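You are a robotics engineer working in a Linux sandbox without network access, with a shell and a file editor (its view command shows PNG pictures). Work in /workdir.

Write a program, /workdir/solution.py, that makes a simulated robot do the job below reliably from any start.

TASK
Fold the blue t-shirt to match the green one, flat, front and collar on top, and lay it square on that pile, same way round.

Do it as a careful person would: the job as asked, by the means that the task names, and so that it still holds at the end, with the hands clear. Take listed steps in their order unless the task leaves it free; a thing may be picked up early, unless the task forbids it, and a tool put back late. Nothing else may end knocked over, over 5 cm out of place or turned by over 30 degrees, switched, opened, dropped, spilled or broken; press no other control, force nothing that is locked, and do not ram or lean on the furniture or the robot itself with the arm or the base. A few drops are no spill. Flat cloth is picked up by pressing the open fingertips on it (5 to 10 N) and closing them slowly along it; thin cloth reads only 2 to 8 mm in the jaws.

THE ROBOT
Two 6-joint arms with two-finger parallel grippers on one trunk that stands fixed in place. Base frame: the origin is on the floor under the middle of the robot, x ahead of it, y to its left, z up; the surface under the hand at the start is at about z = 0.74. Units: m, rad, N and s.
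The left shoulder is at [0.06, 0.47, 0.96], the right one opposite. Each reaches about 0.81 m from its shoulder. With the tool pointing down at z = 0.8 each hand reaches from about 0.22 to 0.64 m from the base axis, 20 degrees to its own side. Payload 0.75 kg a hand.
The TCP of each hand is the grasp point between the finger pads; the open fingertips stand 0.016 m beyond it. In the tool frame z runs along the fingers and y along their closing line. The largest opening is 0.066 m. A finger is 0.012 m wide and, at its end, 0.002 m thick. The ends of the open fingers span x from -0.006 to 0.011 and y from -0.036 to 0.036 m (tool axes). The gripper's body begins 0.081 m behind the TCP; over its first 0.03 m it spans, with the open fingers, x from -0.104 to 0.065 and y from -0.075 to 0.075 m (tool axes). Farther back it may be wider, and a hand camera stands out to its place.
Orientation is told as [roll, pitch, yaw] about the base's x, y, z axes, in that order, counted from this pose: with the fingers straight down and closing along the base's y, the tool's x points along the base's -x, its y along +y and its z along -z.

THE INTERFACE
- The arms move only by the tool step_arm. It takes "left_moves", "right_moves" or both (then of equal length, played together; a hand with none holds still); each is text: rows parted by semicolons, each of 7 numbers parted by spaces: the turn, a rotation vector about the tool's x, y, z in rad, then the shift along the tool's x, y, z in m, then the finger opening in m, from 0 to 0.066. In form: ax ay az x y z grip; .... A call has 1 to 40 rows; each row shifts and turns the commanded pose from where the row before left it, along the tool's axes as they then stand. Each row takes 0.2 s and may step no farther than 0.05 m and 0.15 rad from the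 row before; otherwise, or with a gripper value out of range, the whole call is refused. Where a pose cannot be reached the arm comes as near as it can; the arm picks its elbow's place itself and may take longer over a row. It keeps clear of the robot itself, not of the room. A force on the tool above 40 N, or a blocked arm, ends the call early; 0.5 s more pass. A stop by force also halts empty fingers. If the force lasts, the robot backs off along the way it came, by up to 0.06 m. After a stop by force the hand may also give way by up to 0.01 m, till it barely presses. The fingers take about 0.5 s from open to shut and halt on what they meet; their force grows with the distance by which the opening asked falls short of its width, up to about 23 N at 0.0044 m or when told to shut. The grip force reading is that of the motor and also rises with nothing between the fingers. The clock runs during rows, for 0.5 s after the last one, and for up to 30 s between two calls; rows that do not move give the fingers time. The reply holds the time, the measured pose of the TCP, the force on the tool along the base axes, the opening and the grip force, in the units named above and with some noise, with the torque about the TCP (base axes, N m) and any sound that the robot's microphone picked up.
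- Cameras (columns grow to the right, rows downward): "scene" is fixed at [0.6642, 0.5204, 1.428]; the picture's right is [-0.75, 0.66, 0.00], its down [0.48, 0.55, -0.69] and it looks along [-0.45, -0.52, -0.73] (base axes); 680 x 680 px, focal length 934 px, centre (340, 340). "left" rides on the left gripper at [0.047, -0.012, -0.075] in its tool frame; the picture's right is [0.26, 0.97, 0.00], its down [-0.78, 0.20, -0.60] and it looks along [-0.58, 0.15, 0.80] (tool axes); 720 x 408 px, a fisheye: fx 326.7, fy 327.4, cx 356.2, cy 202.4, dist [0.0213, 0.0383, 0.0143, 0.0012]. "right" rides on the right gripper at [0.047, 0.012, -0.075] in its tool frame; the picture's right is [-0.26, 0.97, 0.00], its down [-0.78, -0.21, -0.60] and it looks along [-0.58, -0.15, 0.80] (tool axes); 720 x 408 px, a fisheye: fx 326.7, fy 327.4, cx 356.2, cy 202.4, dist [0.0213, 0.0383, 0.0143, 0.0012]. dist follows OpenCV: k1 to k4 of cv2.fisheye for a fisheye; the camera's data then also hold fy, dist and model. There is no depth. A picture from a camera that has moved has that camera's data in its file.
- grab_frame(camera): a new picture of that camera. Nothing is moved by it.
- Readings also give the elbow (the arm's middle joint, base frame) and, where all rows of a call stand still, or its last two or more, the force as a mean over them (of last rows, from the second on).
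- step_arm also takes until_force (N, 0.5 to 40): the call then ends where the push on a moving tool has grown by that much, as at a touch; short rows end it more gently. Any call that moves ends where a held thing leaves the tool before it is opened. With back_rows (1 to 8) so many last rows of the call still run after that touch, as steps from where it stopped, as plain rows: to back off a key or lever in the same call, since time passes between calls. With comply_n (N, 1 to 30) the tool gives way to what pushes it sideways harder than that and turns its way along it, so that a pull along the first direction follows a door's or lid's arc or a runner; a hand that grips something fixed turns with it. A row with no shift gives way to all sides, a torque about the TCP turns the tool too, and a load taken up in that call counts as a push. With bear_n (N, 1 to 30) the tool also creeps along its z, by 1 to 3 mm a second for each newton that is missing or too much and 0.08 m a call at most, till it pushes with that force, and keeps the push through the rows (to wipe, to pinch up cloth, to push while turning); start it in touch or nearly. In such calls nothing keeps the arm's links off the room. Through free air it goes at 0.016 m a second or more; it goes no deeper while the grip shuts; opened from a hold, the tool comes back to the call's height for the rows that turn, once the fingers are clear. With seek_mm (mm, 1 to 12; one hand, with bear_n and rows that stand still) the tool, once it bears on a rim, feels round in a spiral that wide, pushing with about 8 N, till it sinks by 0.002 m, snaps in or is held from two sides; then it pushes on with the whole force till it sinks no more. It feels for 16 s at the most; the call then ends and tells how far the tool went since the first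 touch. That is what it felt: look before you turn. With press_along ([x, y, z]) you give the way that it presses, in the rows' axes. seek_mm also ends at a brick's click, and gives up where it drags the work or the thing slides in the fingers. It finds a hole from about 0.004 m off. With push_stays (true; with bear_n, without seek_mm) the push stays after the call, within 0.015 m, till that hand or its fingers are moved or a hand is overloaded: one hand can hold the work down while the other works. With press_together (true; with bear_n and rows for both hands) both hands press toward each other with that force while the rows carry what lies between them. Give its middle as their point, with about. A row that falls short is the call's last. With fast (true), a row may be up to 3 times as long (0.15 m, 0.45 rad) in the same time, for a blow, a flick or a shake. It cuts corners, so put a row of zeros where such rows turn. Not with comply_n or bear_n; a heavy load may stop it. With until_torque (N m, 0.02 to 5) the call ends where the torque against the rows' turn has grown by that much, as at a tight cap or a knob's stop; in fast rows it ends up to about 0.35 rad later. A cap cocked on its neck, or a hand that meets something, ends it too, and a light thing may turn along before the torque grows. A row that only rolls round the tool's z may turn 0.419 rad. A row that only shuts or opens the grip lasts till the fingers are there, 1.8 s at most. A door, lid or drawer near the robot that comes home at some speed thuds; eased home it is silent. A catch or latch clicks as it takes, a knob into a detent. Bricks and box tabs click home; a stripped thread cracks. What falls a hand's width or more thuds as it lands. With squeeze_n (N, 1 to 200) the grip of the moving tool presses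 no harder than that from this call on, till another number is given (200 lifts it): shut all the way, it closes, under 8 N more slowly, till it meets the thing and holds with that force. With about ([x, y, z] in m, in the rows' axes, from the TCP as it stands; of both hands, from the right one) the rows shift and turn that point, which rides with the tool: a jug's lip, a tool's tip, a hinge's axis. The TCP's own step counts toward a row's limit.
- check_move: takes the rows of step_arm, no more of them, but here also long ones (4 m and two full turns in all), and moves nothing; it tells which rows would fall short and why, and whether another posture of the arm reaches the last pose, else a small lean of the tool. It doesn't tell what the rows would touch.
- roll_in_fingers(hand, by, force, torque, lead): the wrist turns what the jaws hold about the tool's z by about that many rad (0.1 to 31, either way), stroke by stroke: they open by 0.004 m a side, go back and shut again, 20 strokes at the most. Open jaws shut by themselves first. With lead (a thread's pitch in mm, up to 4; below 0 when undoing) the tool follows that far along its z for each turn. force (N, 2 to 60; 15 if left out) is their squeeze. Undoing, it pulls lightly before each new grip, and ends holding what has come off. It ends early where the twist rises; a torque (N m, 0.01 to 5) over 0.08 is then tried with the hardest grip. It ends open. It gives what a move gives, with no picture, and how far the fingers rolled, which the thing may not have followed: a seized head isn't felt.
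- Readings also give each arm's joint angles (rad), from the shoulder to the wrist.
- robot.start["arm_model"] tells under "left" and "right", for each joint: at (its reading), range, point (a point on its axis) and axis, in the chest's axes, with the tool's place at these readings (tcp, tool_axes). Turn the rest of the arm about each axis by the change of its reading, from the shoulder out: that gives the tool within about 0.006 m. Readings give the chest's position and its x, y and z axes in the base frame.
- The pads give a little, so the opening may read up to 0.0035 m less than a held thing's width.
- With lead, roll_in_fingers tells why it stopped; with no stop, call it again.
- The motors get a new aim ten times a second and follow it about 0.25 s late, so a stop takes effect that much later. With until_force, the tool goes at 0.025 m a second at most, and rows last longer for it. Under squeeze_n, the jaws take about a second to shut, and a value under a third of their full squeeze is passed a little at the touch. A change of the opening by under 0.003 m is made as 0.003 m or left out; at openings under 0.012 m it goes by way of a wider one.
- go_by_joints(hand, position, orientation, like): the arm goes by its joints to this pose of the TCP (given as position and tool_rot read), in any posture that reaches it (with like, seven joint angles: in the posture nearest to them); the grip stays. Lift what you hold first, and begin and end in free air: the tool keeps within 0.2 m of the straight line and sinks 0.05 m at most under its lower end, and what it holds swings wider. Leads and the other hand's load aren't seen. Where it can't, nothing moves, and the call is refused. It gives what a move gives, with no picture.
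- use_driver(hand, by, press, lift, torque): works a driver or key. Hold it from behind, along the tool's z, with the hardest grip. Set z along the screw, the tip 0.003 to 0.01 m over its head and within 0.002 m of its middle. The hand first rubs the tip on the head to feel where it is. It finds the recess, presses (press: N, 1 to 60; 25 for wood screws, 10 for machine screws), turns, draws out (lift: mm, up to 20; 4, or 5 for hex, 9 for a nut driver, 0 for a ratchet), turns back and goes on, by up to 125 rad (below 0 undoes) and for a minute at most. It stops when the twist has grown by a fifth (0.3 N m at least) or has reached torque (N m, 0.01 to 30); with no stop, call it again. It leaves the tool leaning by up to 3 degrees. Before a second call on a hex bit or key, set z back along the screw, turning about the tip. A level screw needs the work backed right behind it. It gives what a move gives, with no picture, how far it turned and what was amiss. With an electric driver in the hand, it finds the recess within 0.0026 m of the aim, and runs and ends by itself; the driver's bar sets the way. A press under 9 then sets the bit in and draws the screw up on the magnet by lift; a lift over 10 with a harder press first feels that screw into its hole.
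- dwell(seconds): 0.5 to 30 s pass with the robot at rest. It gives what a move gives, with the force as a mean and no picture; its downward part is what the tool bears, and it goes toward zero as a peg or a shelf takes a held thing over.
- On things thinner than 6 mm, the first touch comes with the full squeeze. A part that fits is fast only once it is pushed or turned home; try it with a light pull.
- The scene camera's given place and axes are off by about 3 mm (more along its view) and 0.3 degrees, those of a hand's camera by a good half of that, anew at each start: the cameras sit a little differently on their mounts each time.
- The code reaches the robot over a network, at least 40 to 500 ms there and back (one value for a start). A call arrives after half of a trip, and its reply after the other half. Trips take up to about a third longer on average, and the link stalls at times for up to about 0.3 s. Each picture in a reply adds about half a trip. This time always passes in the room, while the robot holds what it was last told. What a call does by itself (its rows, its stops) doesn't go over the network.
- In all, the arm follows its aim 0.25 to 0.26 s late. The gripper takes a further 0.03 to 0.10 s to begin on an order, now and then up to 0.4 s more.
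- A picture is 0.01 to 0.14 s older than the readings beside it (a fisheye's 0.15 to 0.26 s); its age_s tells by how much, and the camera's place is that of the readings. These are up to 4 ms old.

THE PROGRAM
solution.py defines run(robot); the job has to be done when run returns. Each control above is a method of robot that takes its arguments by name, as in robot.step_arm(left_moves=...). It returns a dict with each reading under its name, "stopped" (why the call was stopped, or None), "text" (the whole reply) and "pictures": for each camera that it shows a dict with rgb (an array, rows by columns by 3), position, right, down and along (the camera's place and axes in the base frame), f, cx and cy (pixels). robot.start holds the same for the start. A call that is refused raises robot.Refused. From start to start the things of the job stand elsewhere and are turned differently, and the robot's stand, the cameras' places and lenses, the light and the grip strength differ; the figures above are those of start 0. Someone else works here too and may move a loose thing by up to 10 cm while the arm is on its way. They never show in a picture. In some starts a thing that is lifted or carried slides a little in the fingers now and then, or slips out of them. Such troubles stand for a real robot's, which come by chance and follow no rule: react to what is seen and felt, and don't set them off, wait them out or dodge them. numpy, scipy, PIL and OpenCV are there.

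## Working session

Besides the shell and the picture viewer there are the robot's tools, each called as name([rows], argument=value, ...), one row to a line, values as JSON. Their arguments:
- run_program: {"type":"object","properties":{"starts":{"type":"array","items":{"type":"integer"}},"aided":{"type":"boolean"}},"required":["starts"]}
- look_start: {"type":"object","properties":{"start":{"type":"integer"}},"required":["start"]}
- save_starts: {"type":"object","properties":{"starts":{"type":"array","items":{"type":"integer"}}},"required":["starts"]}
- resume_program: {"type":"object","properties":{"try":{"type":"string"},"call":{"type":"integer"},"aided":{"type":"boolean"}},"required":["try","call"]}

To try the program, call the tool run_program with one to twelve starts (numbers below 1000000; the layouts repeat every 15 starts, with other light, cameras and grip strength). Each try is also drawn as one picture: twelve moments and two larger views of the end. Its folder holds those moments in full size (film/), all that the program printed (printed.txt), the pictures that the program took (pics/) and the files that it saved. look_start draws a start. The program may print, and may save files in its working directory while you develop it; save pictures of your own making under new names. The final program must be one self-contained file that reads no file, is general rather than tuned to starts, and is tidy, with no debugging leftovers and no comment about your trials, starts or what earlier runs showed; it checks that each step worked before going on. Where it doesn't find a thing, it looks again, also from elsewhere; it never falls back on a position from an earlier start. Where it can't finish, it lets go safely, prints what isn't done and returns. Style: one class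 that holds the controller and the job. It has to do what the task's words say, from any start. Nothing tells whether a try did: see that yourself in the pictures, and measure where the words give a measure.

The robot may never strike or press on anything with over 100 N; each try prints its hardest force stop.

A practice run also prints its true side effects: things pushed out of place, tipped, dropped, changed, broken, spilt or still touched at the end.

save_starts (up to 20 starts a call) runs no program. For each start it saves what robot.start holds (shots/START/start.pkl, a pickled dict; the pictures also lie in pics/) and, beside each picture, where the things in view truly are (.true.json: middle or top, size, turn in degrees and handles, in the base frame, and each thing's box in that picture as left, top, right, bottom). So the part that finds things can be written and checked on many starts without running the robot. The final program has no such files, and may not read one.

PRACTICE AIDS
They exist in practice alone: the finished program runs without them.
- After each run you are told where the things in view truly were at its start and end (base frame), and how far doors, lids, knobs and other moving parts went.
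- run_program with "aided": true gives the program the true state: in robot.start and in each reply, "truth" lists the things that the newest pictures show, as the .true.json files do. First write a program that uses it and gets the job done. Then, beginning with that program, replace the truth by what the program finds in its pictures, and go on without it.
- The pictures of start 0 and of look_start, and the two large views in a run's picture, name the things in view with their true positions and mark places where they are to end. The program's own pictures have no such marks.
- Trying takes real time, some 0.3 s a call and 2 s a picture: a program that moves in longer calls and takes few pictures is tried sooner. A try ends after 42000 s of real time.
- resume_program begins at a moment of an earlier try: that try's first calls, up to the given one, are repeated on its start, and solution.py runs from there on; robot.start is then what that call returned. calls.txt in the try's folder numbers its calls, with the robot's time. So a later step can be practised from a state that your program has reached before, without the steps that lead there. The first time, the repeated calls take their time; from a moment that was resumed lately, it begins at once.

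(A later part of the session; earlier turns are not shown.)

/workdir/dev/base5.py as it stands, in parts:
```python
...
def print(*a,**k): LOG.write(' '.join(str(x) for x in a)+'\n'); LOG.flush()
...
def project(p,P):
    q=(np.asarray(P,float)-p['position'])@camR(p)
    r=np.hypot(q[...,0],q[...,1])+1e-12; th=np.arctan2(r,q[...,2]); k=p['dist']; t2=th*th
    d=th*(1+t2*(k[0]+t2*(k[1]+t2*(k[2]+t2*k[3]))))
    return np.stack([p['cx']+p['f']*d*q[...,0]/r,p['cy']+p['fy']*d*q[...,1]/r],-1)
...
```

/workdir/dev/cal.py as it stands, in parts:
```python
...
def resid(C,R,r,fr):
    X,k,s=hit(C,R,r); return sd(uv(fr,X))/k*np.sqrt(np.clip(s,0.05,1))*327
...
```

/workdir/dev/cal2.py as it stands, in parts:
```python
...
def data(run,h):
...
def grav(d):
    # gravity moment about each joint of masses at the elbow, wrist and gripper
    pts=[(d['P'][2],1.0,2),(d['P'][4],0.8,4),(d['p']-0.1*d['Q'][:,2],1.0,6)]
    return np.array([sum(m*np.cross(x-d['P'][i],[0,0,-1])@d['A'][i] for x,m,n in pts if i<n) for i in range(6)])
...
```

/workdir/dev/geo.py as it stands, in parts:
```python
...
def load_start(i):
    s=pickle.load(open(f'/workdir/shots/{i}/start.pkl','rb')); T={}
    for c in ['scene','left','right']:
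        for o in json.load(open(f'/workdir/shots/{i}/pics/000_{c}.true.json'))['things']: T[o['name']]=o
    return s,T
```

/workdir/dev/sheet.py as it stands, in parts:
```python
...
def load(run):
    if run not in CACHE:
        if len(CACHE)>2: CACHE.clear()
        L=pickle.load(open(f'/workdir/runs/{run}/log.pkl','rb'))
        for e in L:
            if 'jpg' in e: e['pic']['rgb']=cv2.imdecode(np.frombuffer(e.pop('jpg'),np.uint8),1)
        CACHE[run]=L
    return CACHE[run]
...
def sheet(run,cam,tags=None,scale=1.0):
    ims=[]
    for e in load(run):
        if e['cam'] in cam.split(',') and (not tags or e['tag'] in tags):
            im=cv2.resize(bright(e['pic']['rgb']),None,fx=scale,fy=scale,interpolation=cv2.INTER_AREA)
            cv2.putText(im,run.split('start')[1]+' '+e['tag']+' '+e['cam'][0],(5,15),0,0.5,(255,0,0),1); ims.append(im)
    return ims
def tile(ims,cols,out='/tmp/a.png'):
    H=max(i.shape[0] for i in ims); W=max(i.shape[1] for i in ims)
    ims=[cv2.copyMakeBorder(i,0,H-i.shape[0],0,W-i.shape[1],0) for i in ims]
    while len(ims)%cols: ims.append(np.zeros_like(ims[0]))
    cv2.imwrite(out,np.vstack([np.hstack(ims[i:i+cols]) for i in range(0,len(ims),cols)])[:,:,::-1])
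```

View /tmp/a.png

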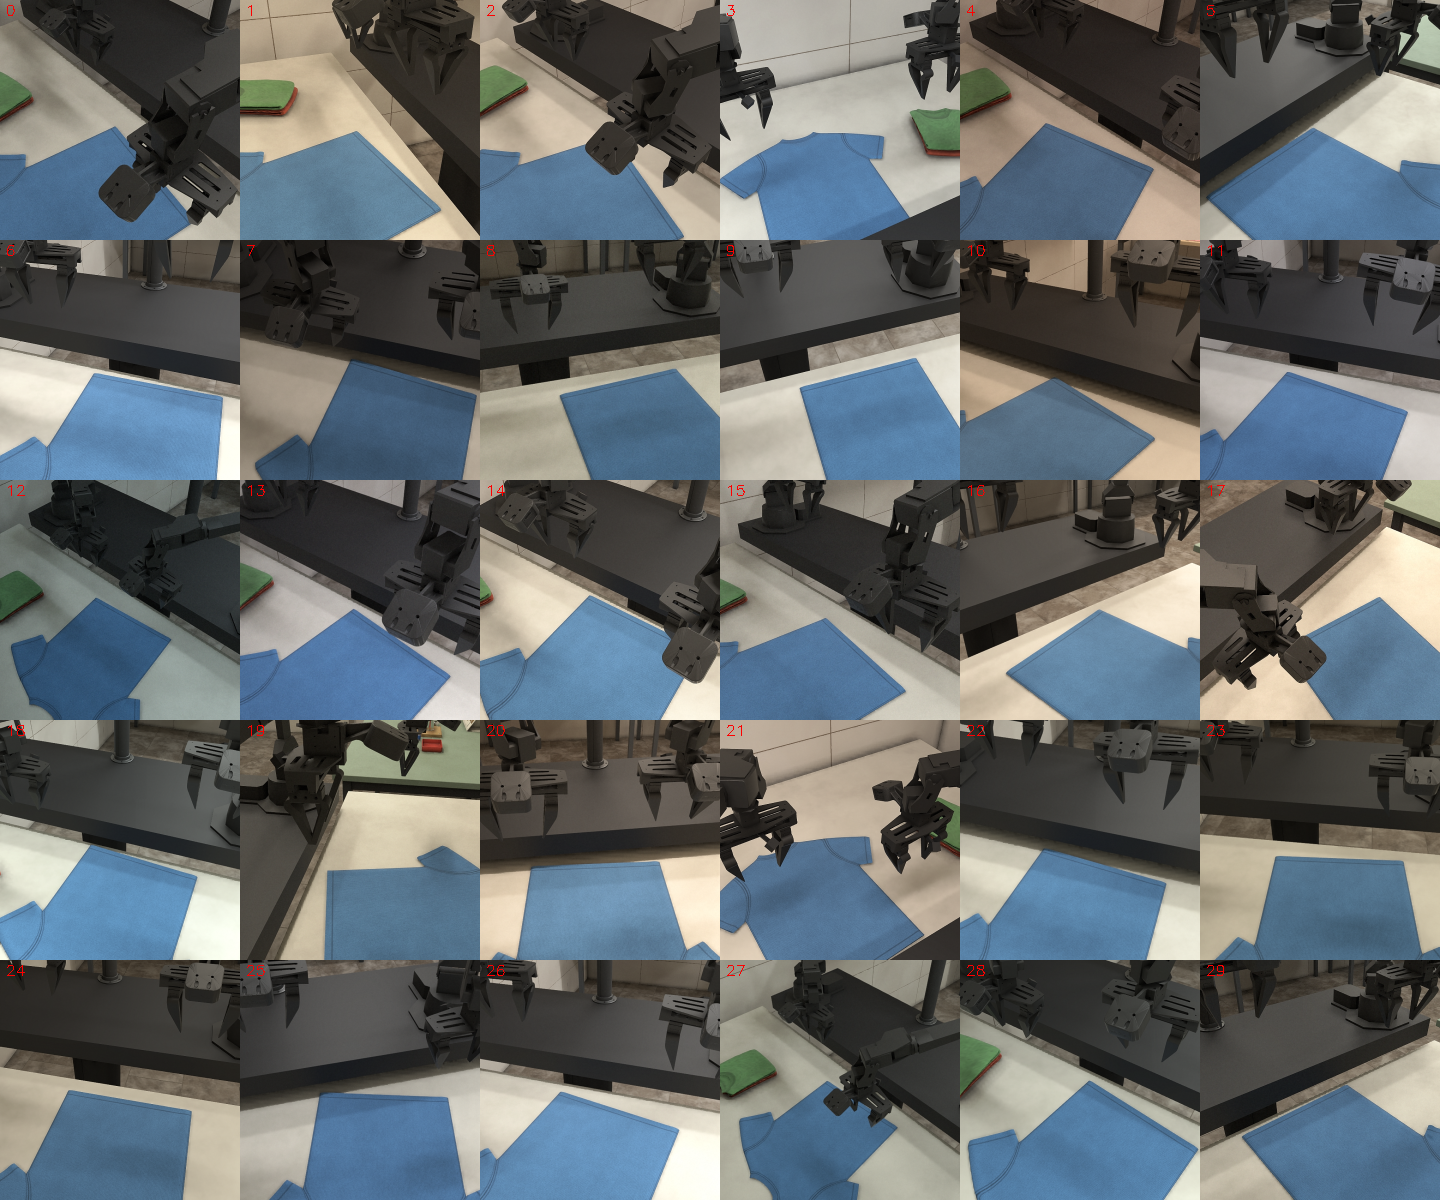

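```bash
cd /workdir/dev; cat > col.py <<'E'
from cal import *
def white(p):
    X,Y=np.meshgrid(np.arange(0.25,0.85,0.01),np.arange(-0.55,0.6,0.01)); q=project(p,np.stack([X,Y,X*0+0.74],-1)).reshape(-1,2).round().astype(int); H,W=p['rgb'].shape[:2]
    q=q[(q[:,0]>=0)&(q[:,0]<W)&(q[:,1]>=0)&(q[:,1]<H)]; c=p['rgb'][q[:,1],q[:,0]].astype(float); m=c.min(1)
    return np.median(c[m>0.8*np.percentile(m,98)],0)
if __name__=='__main__':
  S={k:[] for k in('blue','green','dark')}
  for i in range(30):
    s,T=load_start(i)
    for c,p in s['pictures'].items():
        w=white(p); im=cv2.GaussianBlur(p['rgb'],(0,0),1).astype(float); n=(im+1)/w; f=np.stack([np.log(n[...,2]/n[...,0]),np.log(n[...,1]/n[...,0]),n.max(-1)],-1)
        out=[i,c[0],w.astype(int)]
        for k,m in (('blue',(f[...,0]>0.3)&(f[...,2]>0.25)),('green',(f[...,1]>0.15)&(f[...,1]-f[...,0]>0.35)&(f[...,2]>0.2)),('dark',(f[...,2]<0.42)&(np.abs(f[...,:2]).max(-1)<0.25))):
            if m.sum()>1500: out+=[k,np.median(f[m],0)]; S[k].append(np.median(f[m],0))
        if c!='right': print(*out)
  for k in S: print(k,np.percentile(S[k],[0,5,50,95,100],axis=0).T)
E
python3 col.py
```

```text
0 s [172 166 152] blue [0.78 0.41 0.95] dark [0.04 0.01 0.24]
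0 l [155 146 130] blue [0.79 0.42 0.85] dark [-0.01 -0.    0.15]
1 s [213 194 163] blue [0.72 0.38 0.94] dark [-0.01 -0.01  0.23]
1 l [229 218 191] blue [0.72 0.39 0.82] dark [-0.06 -0.03  0.17]
2 s [202 186 165] blue [0.75 0.4  0.92] dark [0.02 0.   0.25]
2 l [237 219 193] blue [0.75 0.4  0.84] dark [-0.01 -0.01  0.18]
3 s [196 194 183] blue [0.74 0.4  0.92] dark [0.05 0.01 0.25]
3 l [204 202 194] blue [0.77 0.42 0.88] dark [0.02 0.01 0.18]
4 s [183 161 141] blue [0.76 0.4  0.89] green [-0.04  0.33  0.57] dark [ 0.   -0.02  0.22]
4 l [201 186 168] blue [0.76 0.4  0.87] dark [-0.02 -0.01  0.17]
5 s [226 222 205] blue [0.73 0.38 0.78] dark [-0.02 -0.01  0.2 ]
5 l [247 234 210] blue [0.74 0.4  0.84] dark [-0.    0.    0.19]
6 s [245 240 223] blue [0.72 0.38 0.85] dark [0.05 0.   0.27]
6 l [212 214 206] blue [0.77 0.42 0.87] dark [0.03 0.01 0.17]
7 s [162 150 134] blue [0.79 0.42 0.85] dark [0.04 0.   0.27]
7 l [185 176 161] blue [0.78 0.41 0.83] dark [-0.   -0.    0.18]
8 s [179 173 154] blue [0.75 0.39 0.88] dark [0.01 0.   0.21]
8 l [193 183 164] blue [0.78 0.41 0.84] dark [-0.01 -0.    0.18]
9 s [210 205 190] blue [0.75 0.41 0.89] dark [0.04 0.01 0.22]
9 l [220 211 191] blue [0.76 0.41 0.86] dark [-0.01 -0.    0.2 ]
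10 s [202 178 150] blue [0.72 0.37 0.89] dark [-0.02 -0.02  0.24]
10 l [197 180 156] blue [0.77 0.41 0.85] dark [-0.03 -0.01  0.17]
11 s [193 187 181] blue [0.75 0.4  0.87] dark [0.06 0.01 0.24]
11 l [211 205 196] blue [0.77 0.42 0.84] dark [0.02 0.   0.18]
12 s [145 157 153] blue [0.8  0.44 0.76] green [-0.    0.36  0.54] dark [0.07 0.03 0.23]
12 l [195 182 163] blue [0.77 0.41 0.86] dark [-0.01 -0.01  0.19]
13 s [195 190 185] blue [0.77 0.41 0.91] dark [0.05 0.   0.23]
13 l [178 173 161] blue [0.79 0.42 0.87] dark [0.01 0.   0.18]
14 s [236 224 200] blue [0.73 0.4  0.89] dark [ 0.03 -0.    0.27]
14 l [223 208 184] blue [0.73 0.4  0.77] dark [-0.03 -0.02  0.18]
15 s [181 176 164] blue [0.74 0.39 0.93] dark [0.02 0.01 0.24]
15 l [179 182 170] blue [0.77 0.41 0.86] dark [0.02 0.03 0.18]
16 s [242 227 203] blue [0.68 0.37 0.81] dark [-0.02 -0.01  0.29]
16 l [240 230 205] blue [0.74 0.4  0.81] dark [-0.02 -0.01  0.18]
17 s [248 228 197] blue [0.73 0.38 0.78] dark [ 0.01 -0.01  0.29]
17 l [223 203 171] blue [0.76 0.4  0.84] dark [-0.05 -0.02  0.18]
18 s [233 235 218] blue [0.74 0.41 0.87] dark [0.05 0.01 0.26]
18 l [220 209 190] blue [0.75 0.41 0.84] dark [-0.01 -0.01  0.17]
19 s [213 201 173] blue [0.72 0.38 0.82] dark [-0.01 -0.    0.24]
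19 l [191 176 152] blue [0.76 0.4  0.84] dark [-0.03 -0.01  0.16]
20 s [244 226 198] blue [0.69 0.37 0.86] dark [-0.03 -0.02  0.27]
20 l [243 218 188] blue [0.75 0.4  0.84] dark [-0.03 -0.02  0.18]
21 s [194 178 158] blue [0.76 0.4  0.92] dark [ 0.01 -0.    0.24]
21 l [201 190 177] blue [0.77 0.41 0.84] dark [0.02 0.   0.17]
22 s [222 217 198] blue [0.74 0.41 0.84] dark [0.04 0.01 0.26]
22 l [230 215 198] blue [0.76 0.41 0.86] dark [ 0.   -0.    0.19]
23 s [193 183 157] blue [0.75 0.39 0.86] dark [ 0.03 -0.    0.26]
23 l [215 199 171] blue [0.76 0.41 0.84] dark [-0.01  0.    0.18]
24 s [192 182 160] blue [0.76 0.4  0.86] dark [0.05 0.01 0.26]
24 l [204 186 160] blue [0.77 0.41 0.84] dark [-0.03 -0.01  0.17]
25 s [196 191 180] blue [0.76 0.41 0.87] dark [0.04 0.01 0.22]
25 l [183 180 167] blue [0.78 0.41 0.81] dark [0.02 0.02 0.17]
26 s [234 228 212] blue [0.71 0.39 0.89] dark [ 0.03 -0.    0.25]
26 l [226 220 210] blue [0.74 0.4  0.86] dark [ 0.   -0.    0.18]
27 s [170 169 154] blue [0.77 0.42 0.88] green [-0.01  0.35  0.66] dark [0.04 0.01 0.25]
27 l [226 209 180] blue [0.76 0.4  0.84] dark [-0.01 -0.    0.18]
28 s [195 195 179] blue [0.77 0.41 0.92] dark [0.06 0.02 0.25]
28 l [204 192 169] blue [0.77 0.41 0.86] dark [-0.02 -0.01  0.19]
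29 s [211 204 184] blue [0.73 0.38 0.79] dark [0.04 0.01 0.3 ]
29 l [178 164 143] blue [0.78 0.42 0.82] dark [-0.04 -0.01  0.17]
blue [[0.68 0.72 0.76 0.78 0.8 ]
 [0.37 0.38 0.4  0.42 0.44]
 [0.76 0.78 0.87 0.94 0.98]]
green [[-0.04 -0.03 -0.01 -0.    0.  ]
 [ 0.33  0.33  0.35  0.36  0.36]
 [ 0.51  0.54  0.59  0.65  0.66]]
dark [[-0.11 -0.06 -0.01  0.05  0.07]
 [-0.05 -0.02 -0.    0.02  0.03]
 [ 0.14  0.17  0.19  0.27  0.3 ]]
```

```bash
cd /workdir/dev; cat > cal3.py <<'E'
from cal2 import *
from col import white
SIG=np.r_[np.radians([1,0.7,0.7,3,2,4]),np.radians([0.4]*3),[0.003]*3]
def twist(d,x):
    w=x[:6]@d['A']; t=x[:6]@np.cross(d['A'],d['p']-d['P']); return w,t
def cam(d,x):
    w,t=twist(d,x); E=Rot.from_rotvec(w).as_matrix()
    return d['p']+t+E@(d['C']-d['p']+d['Q']@x[9:12]),E@Rot.from_rotvec(d['Q']@x[6:9]).as_matrix()@d['R']
def fit2(D,fr,free=None,sig=0.7):
    n=len(D) if free is not None else 0; k=len(free or [])
    def X(y,i):
        x=y[:12]*SIG
        if n: x[free]+=np.radians(sig)*y[12+i*k:12+i*k+k]
        return x
    R=lambda y:[resid(*cam(d,X(y,i)),d['r'],fr) for i,d in enumerate(D)]
    y=np.zeros(12+n*k)
    for sc in (5,1,0.5): y=least_squares(lambda y:np.r_[np.concatenate(R(y))*0.2,y],y,loss='soft_l1' if sc>2 else 'cauchy',f_scale=sc,max_nfev=15).x
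    return y[:12]*SIG,R(y),y[12:].reshape(n,k)*sig
if __name__=='__main__':
  for run in sys.argv[1:]:
    for h in ('left','right'):
        fr,D=data(run,h)
        print(run,h,[int(white(e['pic'])[1]) for e in load(run) if e['cam']==h])
        for free in (None,[3,4,5]):
            x,r,z=fit2(D,fr,free)
            print(free,'med %.2f'%np.median([np.median(np.abs(a)) for a in r]),np.round([np.median(np.abs(a)) for a in r],1),np.degrees(x[:9]).round(1),(x[9:]*1000).round())
            if free: print(z.T.round(1)); print(np.array([grav(d)[3:]*10 for d in D]).T.round(1)); print(np.sign(np.diff([d['q'][3:] for d in D],axis=0,prepend=D[0]['q'][None,3:])).T)
E
time python3 cal3.py 011_start0 011_start3 011_start8
```

```text
011_start0 left [146, 136, 147, 147, 148, 157, 141, 152, 137, 142, 139, 132, 130, 143, 135]
None med 1.08 [0.9 0.9 2.2 1.  1.5 0.9 0.9 1.7 2.8 0.8 2.2 1.6 1.2 1.1 1.1] [ 0.9  0.6 -0.1 -2.4  0.3  2.  -0.1 -0.2 -0. ] [-1.  0. -6.]
[3, 4, 5] med 0.71 [0.5 0.7 0.7 0.7 0.5 0.4 0.7 0.7 1.  0.8 0.8 0.7 0.9 1.3 0.6] [ 0.4 -0.2 -0.7 -2.1  1.4  1.4 -0.1 -0.2 -0. ] [ 0. -1.  4.]
[[-0.1  0.1 -0.4 -0.2 -0.3  0.1  0.2  0.5 -0.9 -0.2  0.2  0.1  0.1 -0.4  0.4]
 [-0.1  0.1 -0.9 -0.1  0.4  0.1 -0.2 -0.2  0.8  0.3 -0.6  0.1  0.   0.1 -0.1]
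 [-0.3  1.3 -0.9 -0.1 -1.3 -0.6 -0.   0.6  0.4  0.4  0.   1.  -0.4  1.7  0.1]]
[[ 0.   0.  -0.  -0.1 -0.2 -0.2 -0.   0.  -0.2 -0.6 -0.4 -0.1  0.1 -0.5 -0. ]
 [-0.   0.3 -0.   0.1  0.2  0.2 -0.  -0.   0.4  0.2 -0.3 -0.1  0.4 -0.1  0.3]
 [-0.  -0.   0.  -0.  -0.   0.   0.  -0.   0.  -0.   0.   0.  -0.  -0.  -0. ]]
[[ 0. -1. -1.  1.  1. -1. -1. -1.  1.  1. -1. -1. -1.  1. -1.]
 [ 0.  1.  1. -1. -1. -1. -1. -1. -1.  1.  1.  1. -1.  1.  1.]
 [ 0. -1.  1.  1.  1.  1. -1. -1. -1. -1. -1. -1.  1. -1.  1.]]
011_start0 right [148, 164, 157, 156, 151, 154, 148, 148, 153, 172, 169, 153, 156, 160, 159]
None med 1.56 [1.3 3.2 2.4 1.  1.9 4.2 2.2 2.  3.3 1.4 1.6 1.1 1.3 1.4 1.4] [ 1.6 -0.2  0.2 -4.1 -1.5 -5.5  0.  -0.4 -0. ] [2. 6. 0.]
[3, 4, 5] med 0.67 [0.4 0.4 0.4 0.8 0.7 1.1 0.9 1.2 0.8 1.2 0.6 0.5 0.6 0.9 0.6] [ 1.9 -1.2  0.3 -4.5 -0.7 -4.4 -0.  -0.2  0. ] [ 5.  5. 10.]
[[-0.1  0.2 -0.7 -1.1 -1.9 -0.5 -0.1 -0.2  0.4 -0.2  0.2  0.6  0.   0.2  0.2]
 [-0.6  1.2 -0.   0.2  0.2 -0.3 -0.9 -0.1  0.3  0.2 -1.4 -0.3  0.1 -0.3  0.7]
 [-0.2  1.2 -2.1 -0.2 -0.5 -0.4  1.   0.2  0.2  0.   0.1  0.3 -1.6 -0.  -0. ]]
[[-0.  -0.  -0.  -0.2 -0.3 -0.2 -0.  -0.   0.1 -0.6 -0.4 -0.2  0.2 -0.5 -0. ]
 [-0.   0.8  0.7  0.8  0.8  0.7  0.3  0.2  0.5  0.3  0.1  0.1  0.5  0.3  0.8]
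 [-0.  -0.  -0.  -0.   0.  -0.  -0.  -0.   0.  -0.   0.   0.   0.  -0.   0. ]]
[[ 0.  1. -1.  1.  1. -1. -1.  0. -1.  1. -1. -1. -1.  1. -1.]
 [ 0. -1.  1. -1. -1.  1.  1. -1. -1.  1. -1.  1. -1.  1. -1.]
 [ 0. -1.  1.  1.  1.  1. -1. -1. -1. -1.  1. -1.  1. -1.  1.]]
011_start3 left [202, 186, 186, 216, 189, 215, 196, 205, 200, 178, 185, 179, 199, 178, 185]
None med 1.15 [0.7 0.8 1.3 1.  1.9 1.6 1.2 1.1 1.5 1.9 1.2 1.  0.9 0.9 1.5] [-0.8 -0.6  0.3  3.5 -1.6  0.1  0.1 -0.9  0. ] [7. 3. 1.]
[3, 4, 5] med 0.83 [0.7 0.8 0.8 0.9 0.9 0.7 0.8 1.1 0.9 0.9 0.7 0.5 1.2 0.8 0.9] [-1.4 -0.6  0.4  3.8 -1.5 -0.1 -0.2 -0.4  0. ] [ 3. -1.  0.]
[[-0.1  0.3  0.1  0.1 -0.1 -0.1 -0.  -0.2  0.  -0.1 -0.2  0.2  0.2 -0.2  0.7]
 [ 0.  -0.  -0.4 -0.   0.5  0.4  0.1  0.1  0.1 -0.1 -0.2  0.1 -0.6 -0.  -0.2]
 [ 0.1  0.5 -0.1 -0.2 -0.3 -0.1  0.6  0.1  0.4 -0.4 -0.1 -0.1 -0.1  0.1  0.2]]
[[-0.  -0.   0.  -0.1 -0.2 -0.2 -0.  -0.  -0.2 -0.5 -0.3 -0.1  0.1 -0.5 -0. ]
 [-0.   0.  -0.  -0.1 -0.1  0.1 -0.  -0.   0.3 -0.1 -0.4 -0.1  0.4 -0.2  0. ]
 [ 0.   0.  -0.  -0.  -0.   0.   0.  -0.   0.  -0.  -0.  -0.   0.   0.  -0. ]]
[[ 0.  0. -1.  1.  1. -1. -1. -1.  1.  1. -1. -1. -1.  1. -1.]
 [ 0.  1. -1.  1. -1. -1. -1. -1. -1.  1. -1. -1. -1.  1.  1.]
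 [ 0. -1.  1.  1.  1.  1. -1. -1. -1. -1. -1.  1.  1. -1.  1.]]
011_start3 right [207, 216, 199, 187, 194, 184, 200, 170, 198, 193, 184, 183, 197, 203, 198]
None med 1.18 [0.9 1.2 2.  1.2 1.1 1.2 1.  1.8 2.  1.2 1.  0.8 0.8 1.8 1.1] [-0.3 -0.2  0.2  1.  -0.7  0.6 -0.1 -0.2 -0. ] [ 1.  2. -4.]
[3, 4, 5] med 0.70 [0.7 0.5 0.7 0.7 0.5 0.7 0.8 1.4 0.8 0.7 0.7 0.6 0.8 1.2 0.6] [-0.1 -1.3  0.9  0.9 -0.5  1.1 -0.  -0.1 -0. ] [1. 1. 3.]
[[ 0.   0.  -0.2 -0.4 -0.7 -0.1 -0.   0.1  0.6 -0.3  0.3  0.2  0.1 -0.1  0.4]
 [-0.3  0.7 -0.1 -0.1  0.1  0.3 -0.1 -0.5  0.3 -0.3 -0.6 -0.1  0.2  0.   0.7]
 [-0.2  0.5 -1.  -0.3 -0.5 -0.5  0.3  0.5 -0.   0.   0.   0.2 -0.4  0.8  0.2]]
[[-0.  -0.  -0.  -0.2 -0.3 -0.2  0.  -0.   0.1 -0.5 -0.3 -0.2  0.2 -0.5 -0. ]
 [-0.   0.7  0.6  0.8  0.7  0.6  0.1  0.1  0.4  0.1  0.2  0.   0.5  0.2  0.7]
 [ 0.  -0.   0.  -0.  -0.  -0.   0.  -0.  -0.   0.  -0.   0.  -0.  -0.   0. ]]
[[ 0.  1. -1.  1.  1. -1. -1.  1. -1.  1.  1. -1. -1.  1. -1.]
 [ 0. -1.  1. -1. -1.  1.  1. -1. -1.  1. -1.  1. -1.  1. -1.]
 [ 0. -1.  1.  1.  1.  1. -1. -1. -1. -1.  1. -1.  1. -1.  1.]]
011_start8 left [183, 170, 168, 197, 190, 186, 169, 186, 173, 163, 168, 182, 177, 172, 165]
None med 1.13 [0.8 1.1 1.  0.8 1.  0.9 1.2 1.3 1.4 2.  1.8 0.9 0.8 1.5 2.3] [ 1.  -0.1  0.5 -2.4 -0.6 -1.2 -0.2 -0.1 -0. ] [ 0. -1.  1.]
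[3, 4, 5] med 0.67 [0.7 0.6 0.6 0.8 0.7 0.6 0.6 0.8 1.  0.7 0.6 0.6 0.6 0.9 0.9] [ 0.9 -0.7  0.6 -2.4 -0.3 -1.2 -0.1 -0.1  0. ] [ 0. -1.  6.]
[[ 0.  -0.2 -0.1 -0.1 -0.2 -0.1  0.3  0.1 -0.5  0.   0.5  0.1  0.  -0.2  0.2]
 [-0.2 -0.  -0.4 -0.1  0.1  0.  -0.1  0.1  0.3  0.3 -0.5 -0.  -0.  -0.2  0.5]
 [ 0.   0.2 -0.3 -0.2 -0.4 -0.9  0.2  0.3  0.   0.2 -0.2  0.5 -0.2  0.3 -0.1]]
[[-0.  -0.  -0.  -0.1 -0.2 -0.3 -0.  -0.  -0.2 -0.6 -0.4 -0.1  0.1 -0.5 -0. ]
 [-0.   0.3 -0.  -0.   0.   0.  -0.  -0.   0.3  0.1 -0.4 -0.1  0.4 -0.1  0.3]
 [ 0.   0.  -0.   0.   0.  -0.  -0.   0.  -0.   0.   0.   0.  -0.   0.   0. ]]
[[ 0.  1. -1.  1.  1. -1. -1. -1.  1.  1. -1. -1. -1.  1. -1.]
 [ 0.  1.  1.  1. -1. -1. -1. -1. -1.  1.  1.  1. -1.  1.  1.]
 [ 0. -1.  1.  1.  1.  1. -1. -1. -1. -1. -1.  1.  1. -1.  1.]]
011_start8 right [157, 185, 184, 166, 176, 176, 160, 176, 172, 165, 173, 182, 182, 172, 179]
None med 1.20 [0.9 1.1 1.2 0.8 1.4 0.9 1.9 1.3 2.1 1.2 1.4 0.7 0.9 1.  1.9] [ 0.2  0.5 -0.7 -1.3  0.9 -2.2  0.  -0.2 -0. ] [-2.  2. -1.]
[3, 4, 5] med 0.61 [0.5 0.4 0.6 0.8 0.6 0.6 0.8 0.9 0.7 0.5 0.5 0.4 1.  0.8 0.5] [ 0.3 -0.1  0.  -1.4  0.7 -1.9  0.1 -0.4 -0. ] [-1.  1.  3.]
[[-0.3  0.1 -0.2 -0.5 -0.1 -0.1  0.1  0.2  0.5 -0.1  0.4 -0.1 -0.2  0.1  0.3]
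 [-0.2  1.1  0.1  0.2  0.3 -0.1 -0.3 -0.1  0.1 -0.  -0.6 -0.1  0.1  0.   1.1]
 [-0.1  0.9 -1.2 -0.  -1.  -0.5  0.3  0.1  0.1 -0.1 -0.5  0.2 -0.2  0.3  0.1]]
[[-0.  -0.  -0.  -0.2 -0.3 -0.2 -0.  -0.   0.1 -0.5 -0.4 -0.2  0.2 -0.5 -0. ]
 [-0.   0.8  0.7  0.9  0.8  0.8  0.5  0.5  0.5  0.4  0.1  0.1  0.4  0.3  0.8]
 [-0.  -0.  -0.   0.  -0.   0.   0.   0.  -0.   0.  -0.   0.   0.   0.   0. ]]
[[ 0.  1. -1.  1.  1. -1. -1. -1. -1.  1. -1. -1. -1.  1. -1.]
 [ 0. -1.  1. -1. -1.  1.  1. -1. -1. -1. -1.  1. -1.  1. -1.]
 [ 0. -1.  1.  1.  1.  1. -1. -1. -1. -1.  1. -1.  1. -1.  1.]]
real	0m26.515s
user	0m46.152s
sys	0m0.298s
```

```bash
cd /workdir/dev; python3 - <<'E'
from cal2 import *
for run in ('011_start0','011_start8'):
  fr,D=data(run,'right'); M0=D[0]['Q'].T@D[0]['R']; c0=D[0]['Q'].T@(D[0]['C']-D[0]['p']); print(c0*1000,M0)
  L=[e for e in load(run) if e['cam']=='right']
  for d,e in zip(D,L): print(d['tag'],np.degrees(Rot.from_matrix(d['Q'].T@d['R']@M0.T).as_rotvec()),(d['Q'].T@(d['C']-d['p'])-c0)*1000,e['pic']['age_s'],e['read'].keys() if d['tag']=='r0' else '',e['read'].get('time_s'),e['last'].get('time_s'))
E
head -20 ../runs/011_start0/calls.txt
```

```text
[ 47.48  12.39 -75.83] [[-0.26 -0.78 -0.58]
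 [ 0.97 -0.21 -0.15]
 [-0.   -0.6   0.8 ]]
start [-0.  0. -0.] [0. 0. 0.] 0.207  0.0 None
r0 [ 0.15 -0.17 -0.13] [-0.99 -0.21  0.42] 0.235 dict_keys(['stopped', 'text', 'taken', 'truth']) None 40.0
r1 [0.01 0.03 0.08] [-0.35  0.87 -0.42] 0.222  None 41.9
r2 [-0.03 -0.06 -0.02] [-0.1   0.58  0.35] 0.227  None 45.0
r3 [0.08 0.11 0.15] [-0.13  0.29  0.27] 0.237  None 47.0
r4 [ 0.1  -0.11  0.04] [-0.41 -0.1   0.3 ] 0.215  None 48.9
r5 [ 0.09  0.07 -0.18] [ 0.11 -0.52  0.1 ] 0.219  None 52.0
r6 [-0.03 -0.05  0.03] [-0.49  0.46 -0.34] 0.209  None 53.4
r7 [ 0.11 -0.13 -0.19] [-0.22  0.12  0.15] 0.221  None 54.9
r8 [-0.12 -0.04 -0.14] [-0.49  0.29  0.2 ] 0.23  None 57.3
r9 [-0.    0.   -0.06] [-0.2   1.48 -0.  ] 0.205  None 59.6
r10 [ 0.05  0.12 -0.16] [-0.44 -0.31  0.12] 0.215  None 61.5
r11 [ 0.11 -0.1   0.1 ] [-0.15  0.5   0.46] 0.221  None 64.4
r12 [-0.04 -0.02 -0.06] [-0.1  -0.17 -0.24] 0.237  None 67.2
r13 [ 0.16 -0.09 -0.02] [-0.73 -0.17 -0.83] 0.215  None 69.0
[ 47.73  12.44 -75.65] [[-0.26 -0.78 -0.58]
 [ 0.97 -0.2  -0.15]
 [-0.   -0.6   0.8 ]]
start [-0.  0. -0.] [0. 0. 0.] 0.247  0.0 None
r0 [ 0.13 -0.21 -0.05] [-1.53 -0.34  0.77] 0.241 dict_keys(['stopped', 'text', 'taken', 'truth']) None 42.5
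r1 [-0.14  0.09  0.13] [-1.34  0.79 -1.07] 0.236  None 45.6
r2 [-0.    0.05  0.24] [-0.37  0.48  0.01] 0.223  None 48.9
r3 [0.01 0.01 0.27] [0.04 0.61 0.17] 0.236  None 51.0
r4 [ 0.06 -0.13  0.48] [-0.48  0.29 -0.03] 0.231  None 53.2
r5 [ 0.15  0.06 -0.07] [-0.21  0.23 -0.25] 0.217  None 56.5
r6 [0.02 0.   0.  ] [-1.02  0.19  0.39] 0.238  None 58.0
r7 [ 0.1  -0.22 -0.15] [-0.69  0.2   0.55] 0.226  None 59.5
r8 [-0.09 -0.11  0.01] [-1.31  0.56  0.29] 0.219  None 62.1
r9 [-0.18  0.15  0.12] [-0.59  1.32 -0.09] 0.214  None 64.6
r10 [ 0.06 -0.06 -0.1 ] [-1.01  0.01 -0.15] 0.235  None 66.8
r11 [ 0.07 -0.05  0.18] [-1.18  1.14  0.29] 0.221  None 69.8
r12 [-0.26 -0.   -0.2 ] [-1.33 -0.37 -0.56] 0.237  None 72.5
r13 [ 0.4  -0.01  0.06] [-2.62 -0.56 -1.14] 0.217  None 74.4
1 2.4 s step_arm
2 5.2 s step_arm
3 5.3 s grab_frame
4 7.1 s step_arm
5 7.2 s grab_frame
6 9.2 s step_arm
7 9.3 s grab_frame
8 11.2 s step_arm
9 11.2 s grab_frame
10 13.1 s step_arm
11 13.2 s grab_frame
12 16.0 s step_arm
13 16.1 s grab_frame
14 17.3 s step_arm
15 17.4 s grab_frame
16 19.0 s step_arm
17 19.1 s grab_frame
18 21.3 s step_arm
19 21.4 s grab_frame
20 23.6 s step_arm
```

```bash
cd /workdir/dev; python3 - <<'E'
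from sheet import *
tile(sheet('011_start0','left,right',scale=0.42),5)
E
```

```text
(no output)
```

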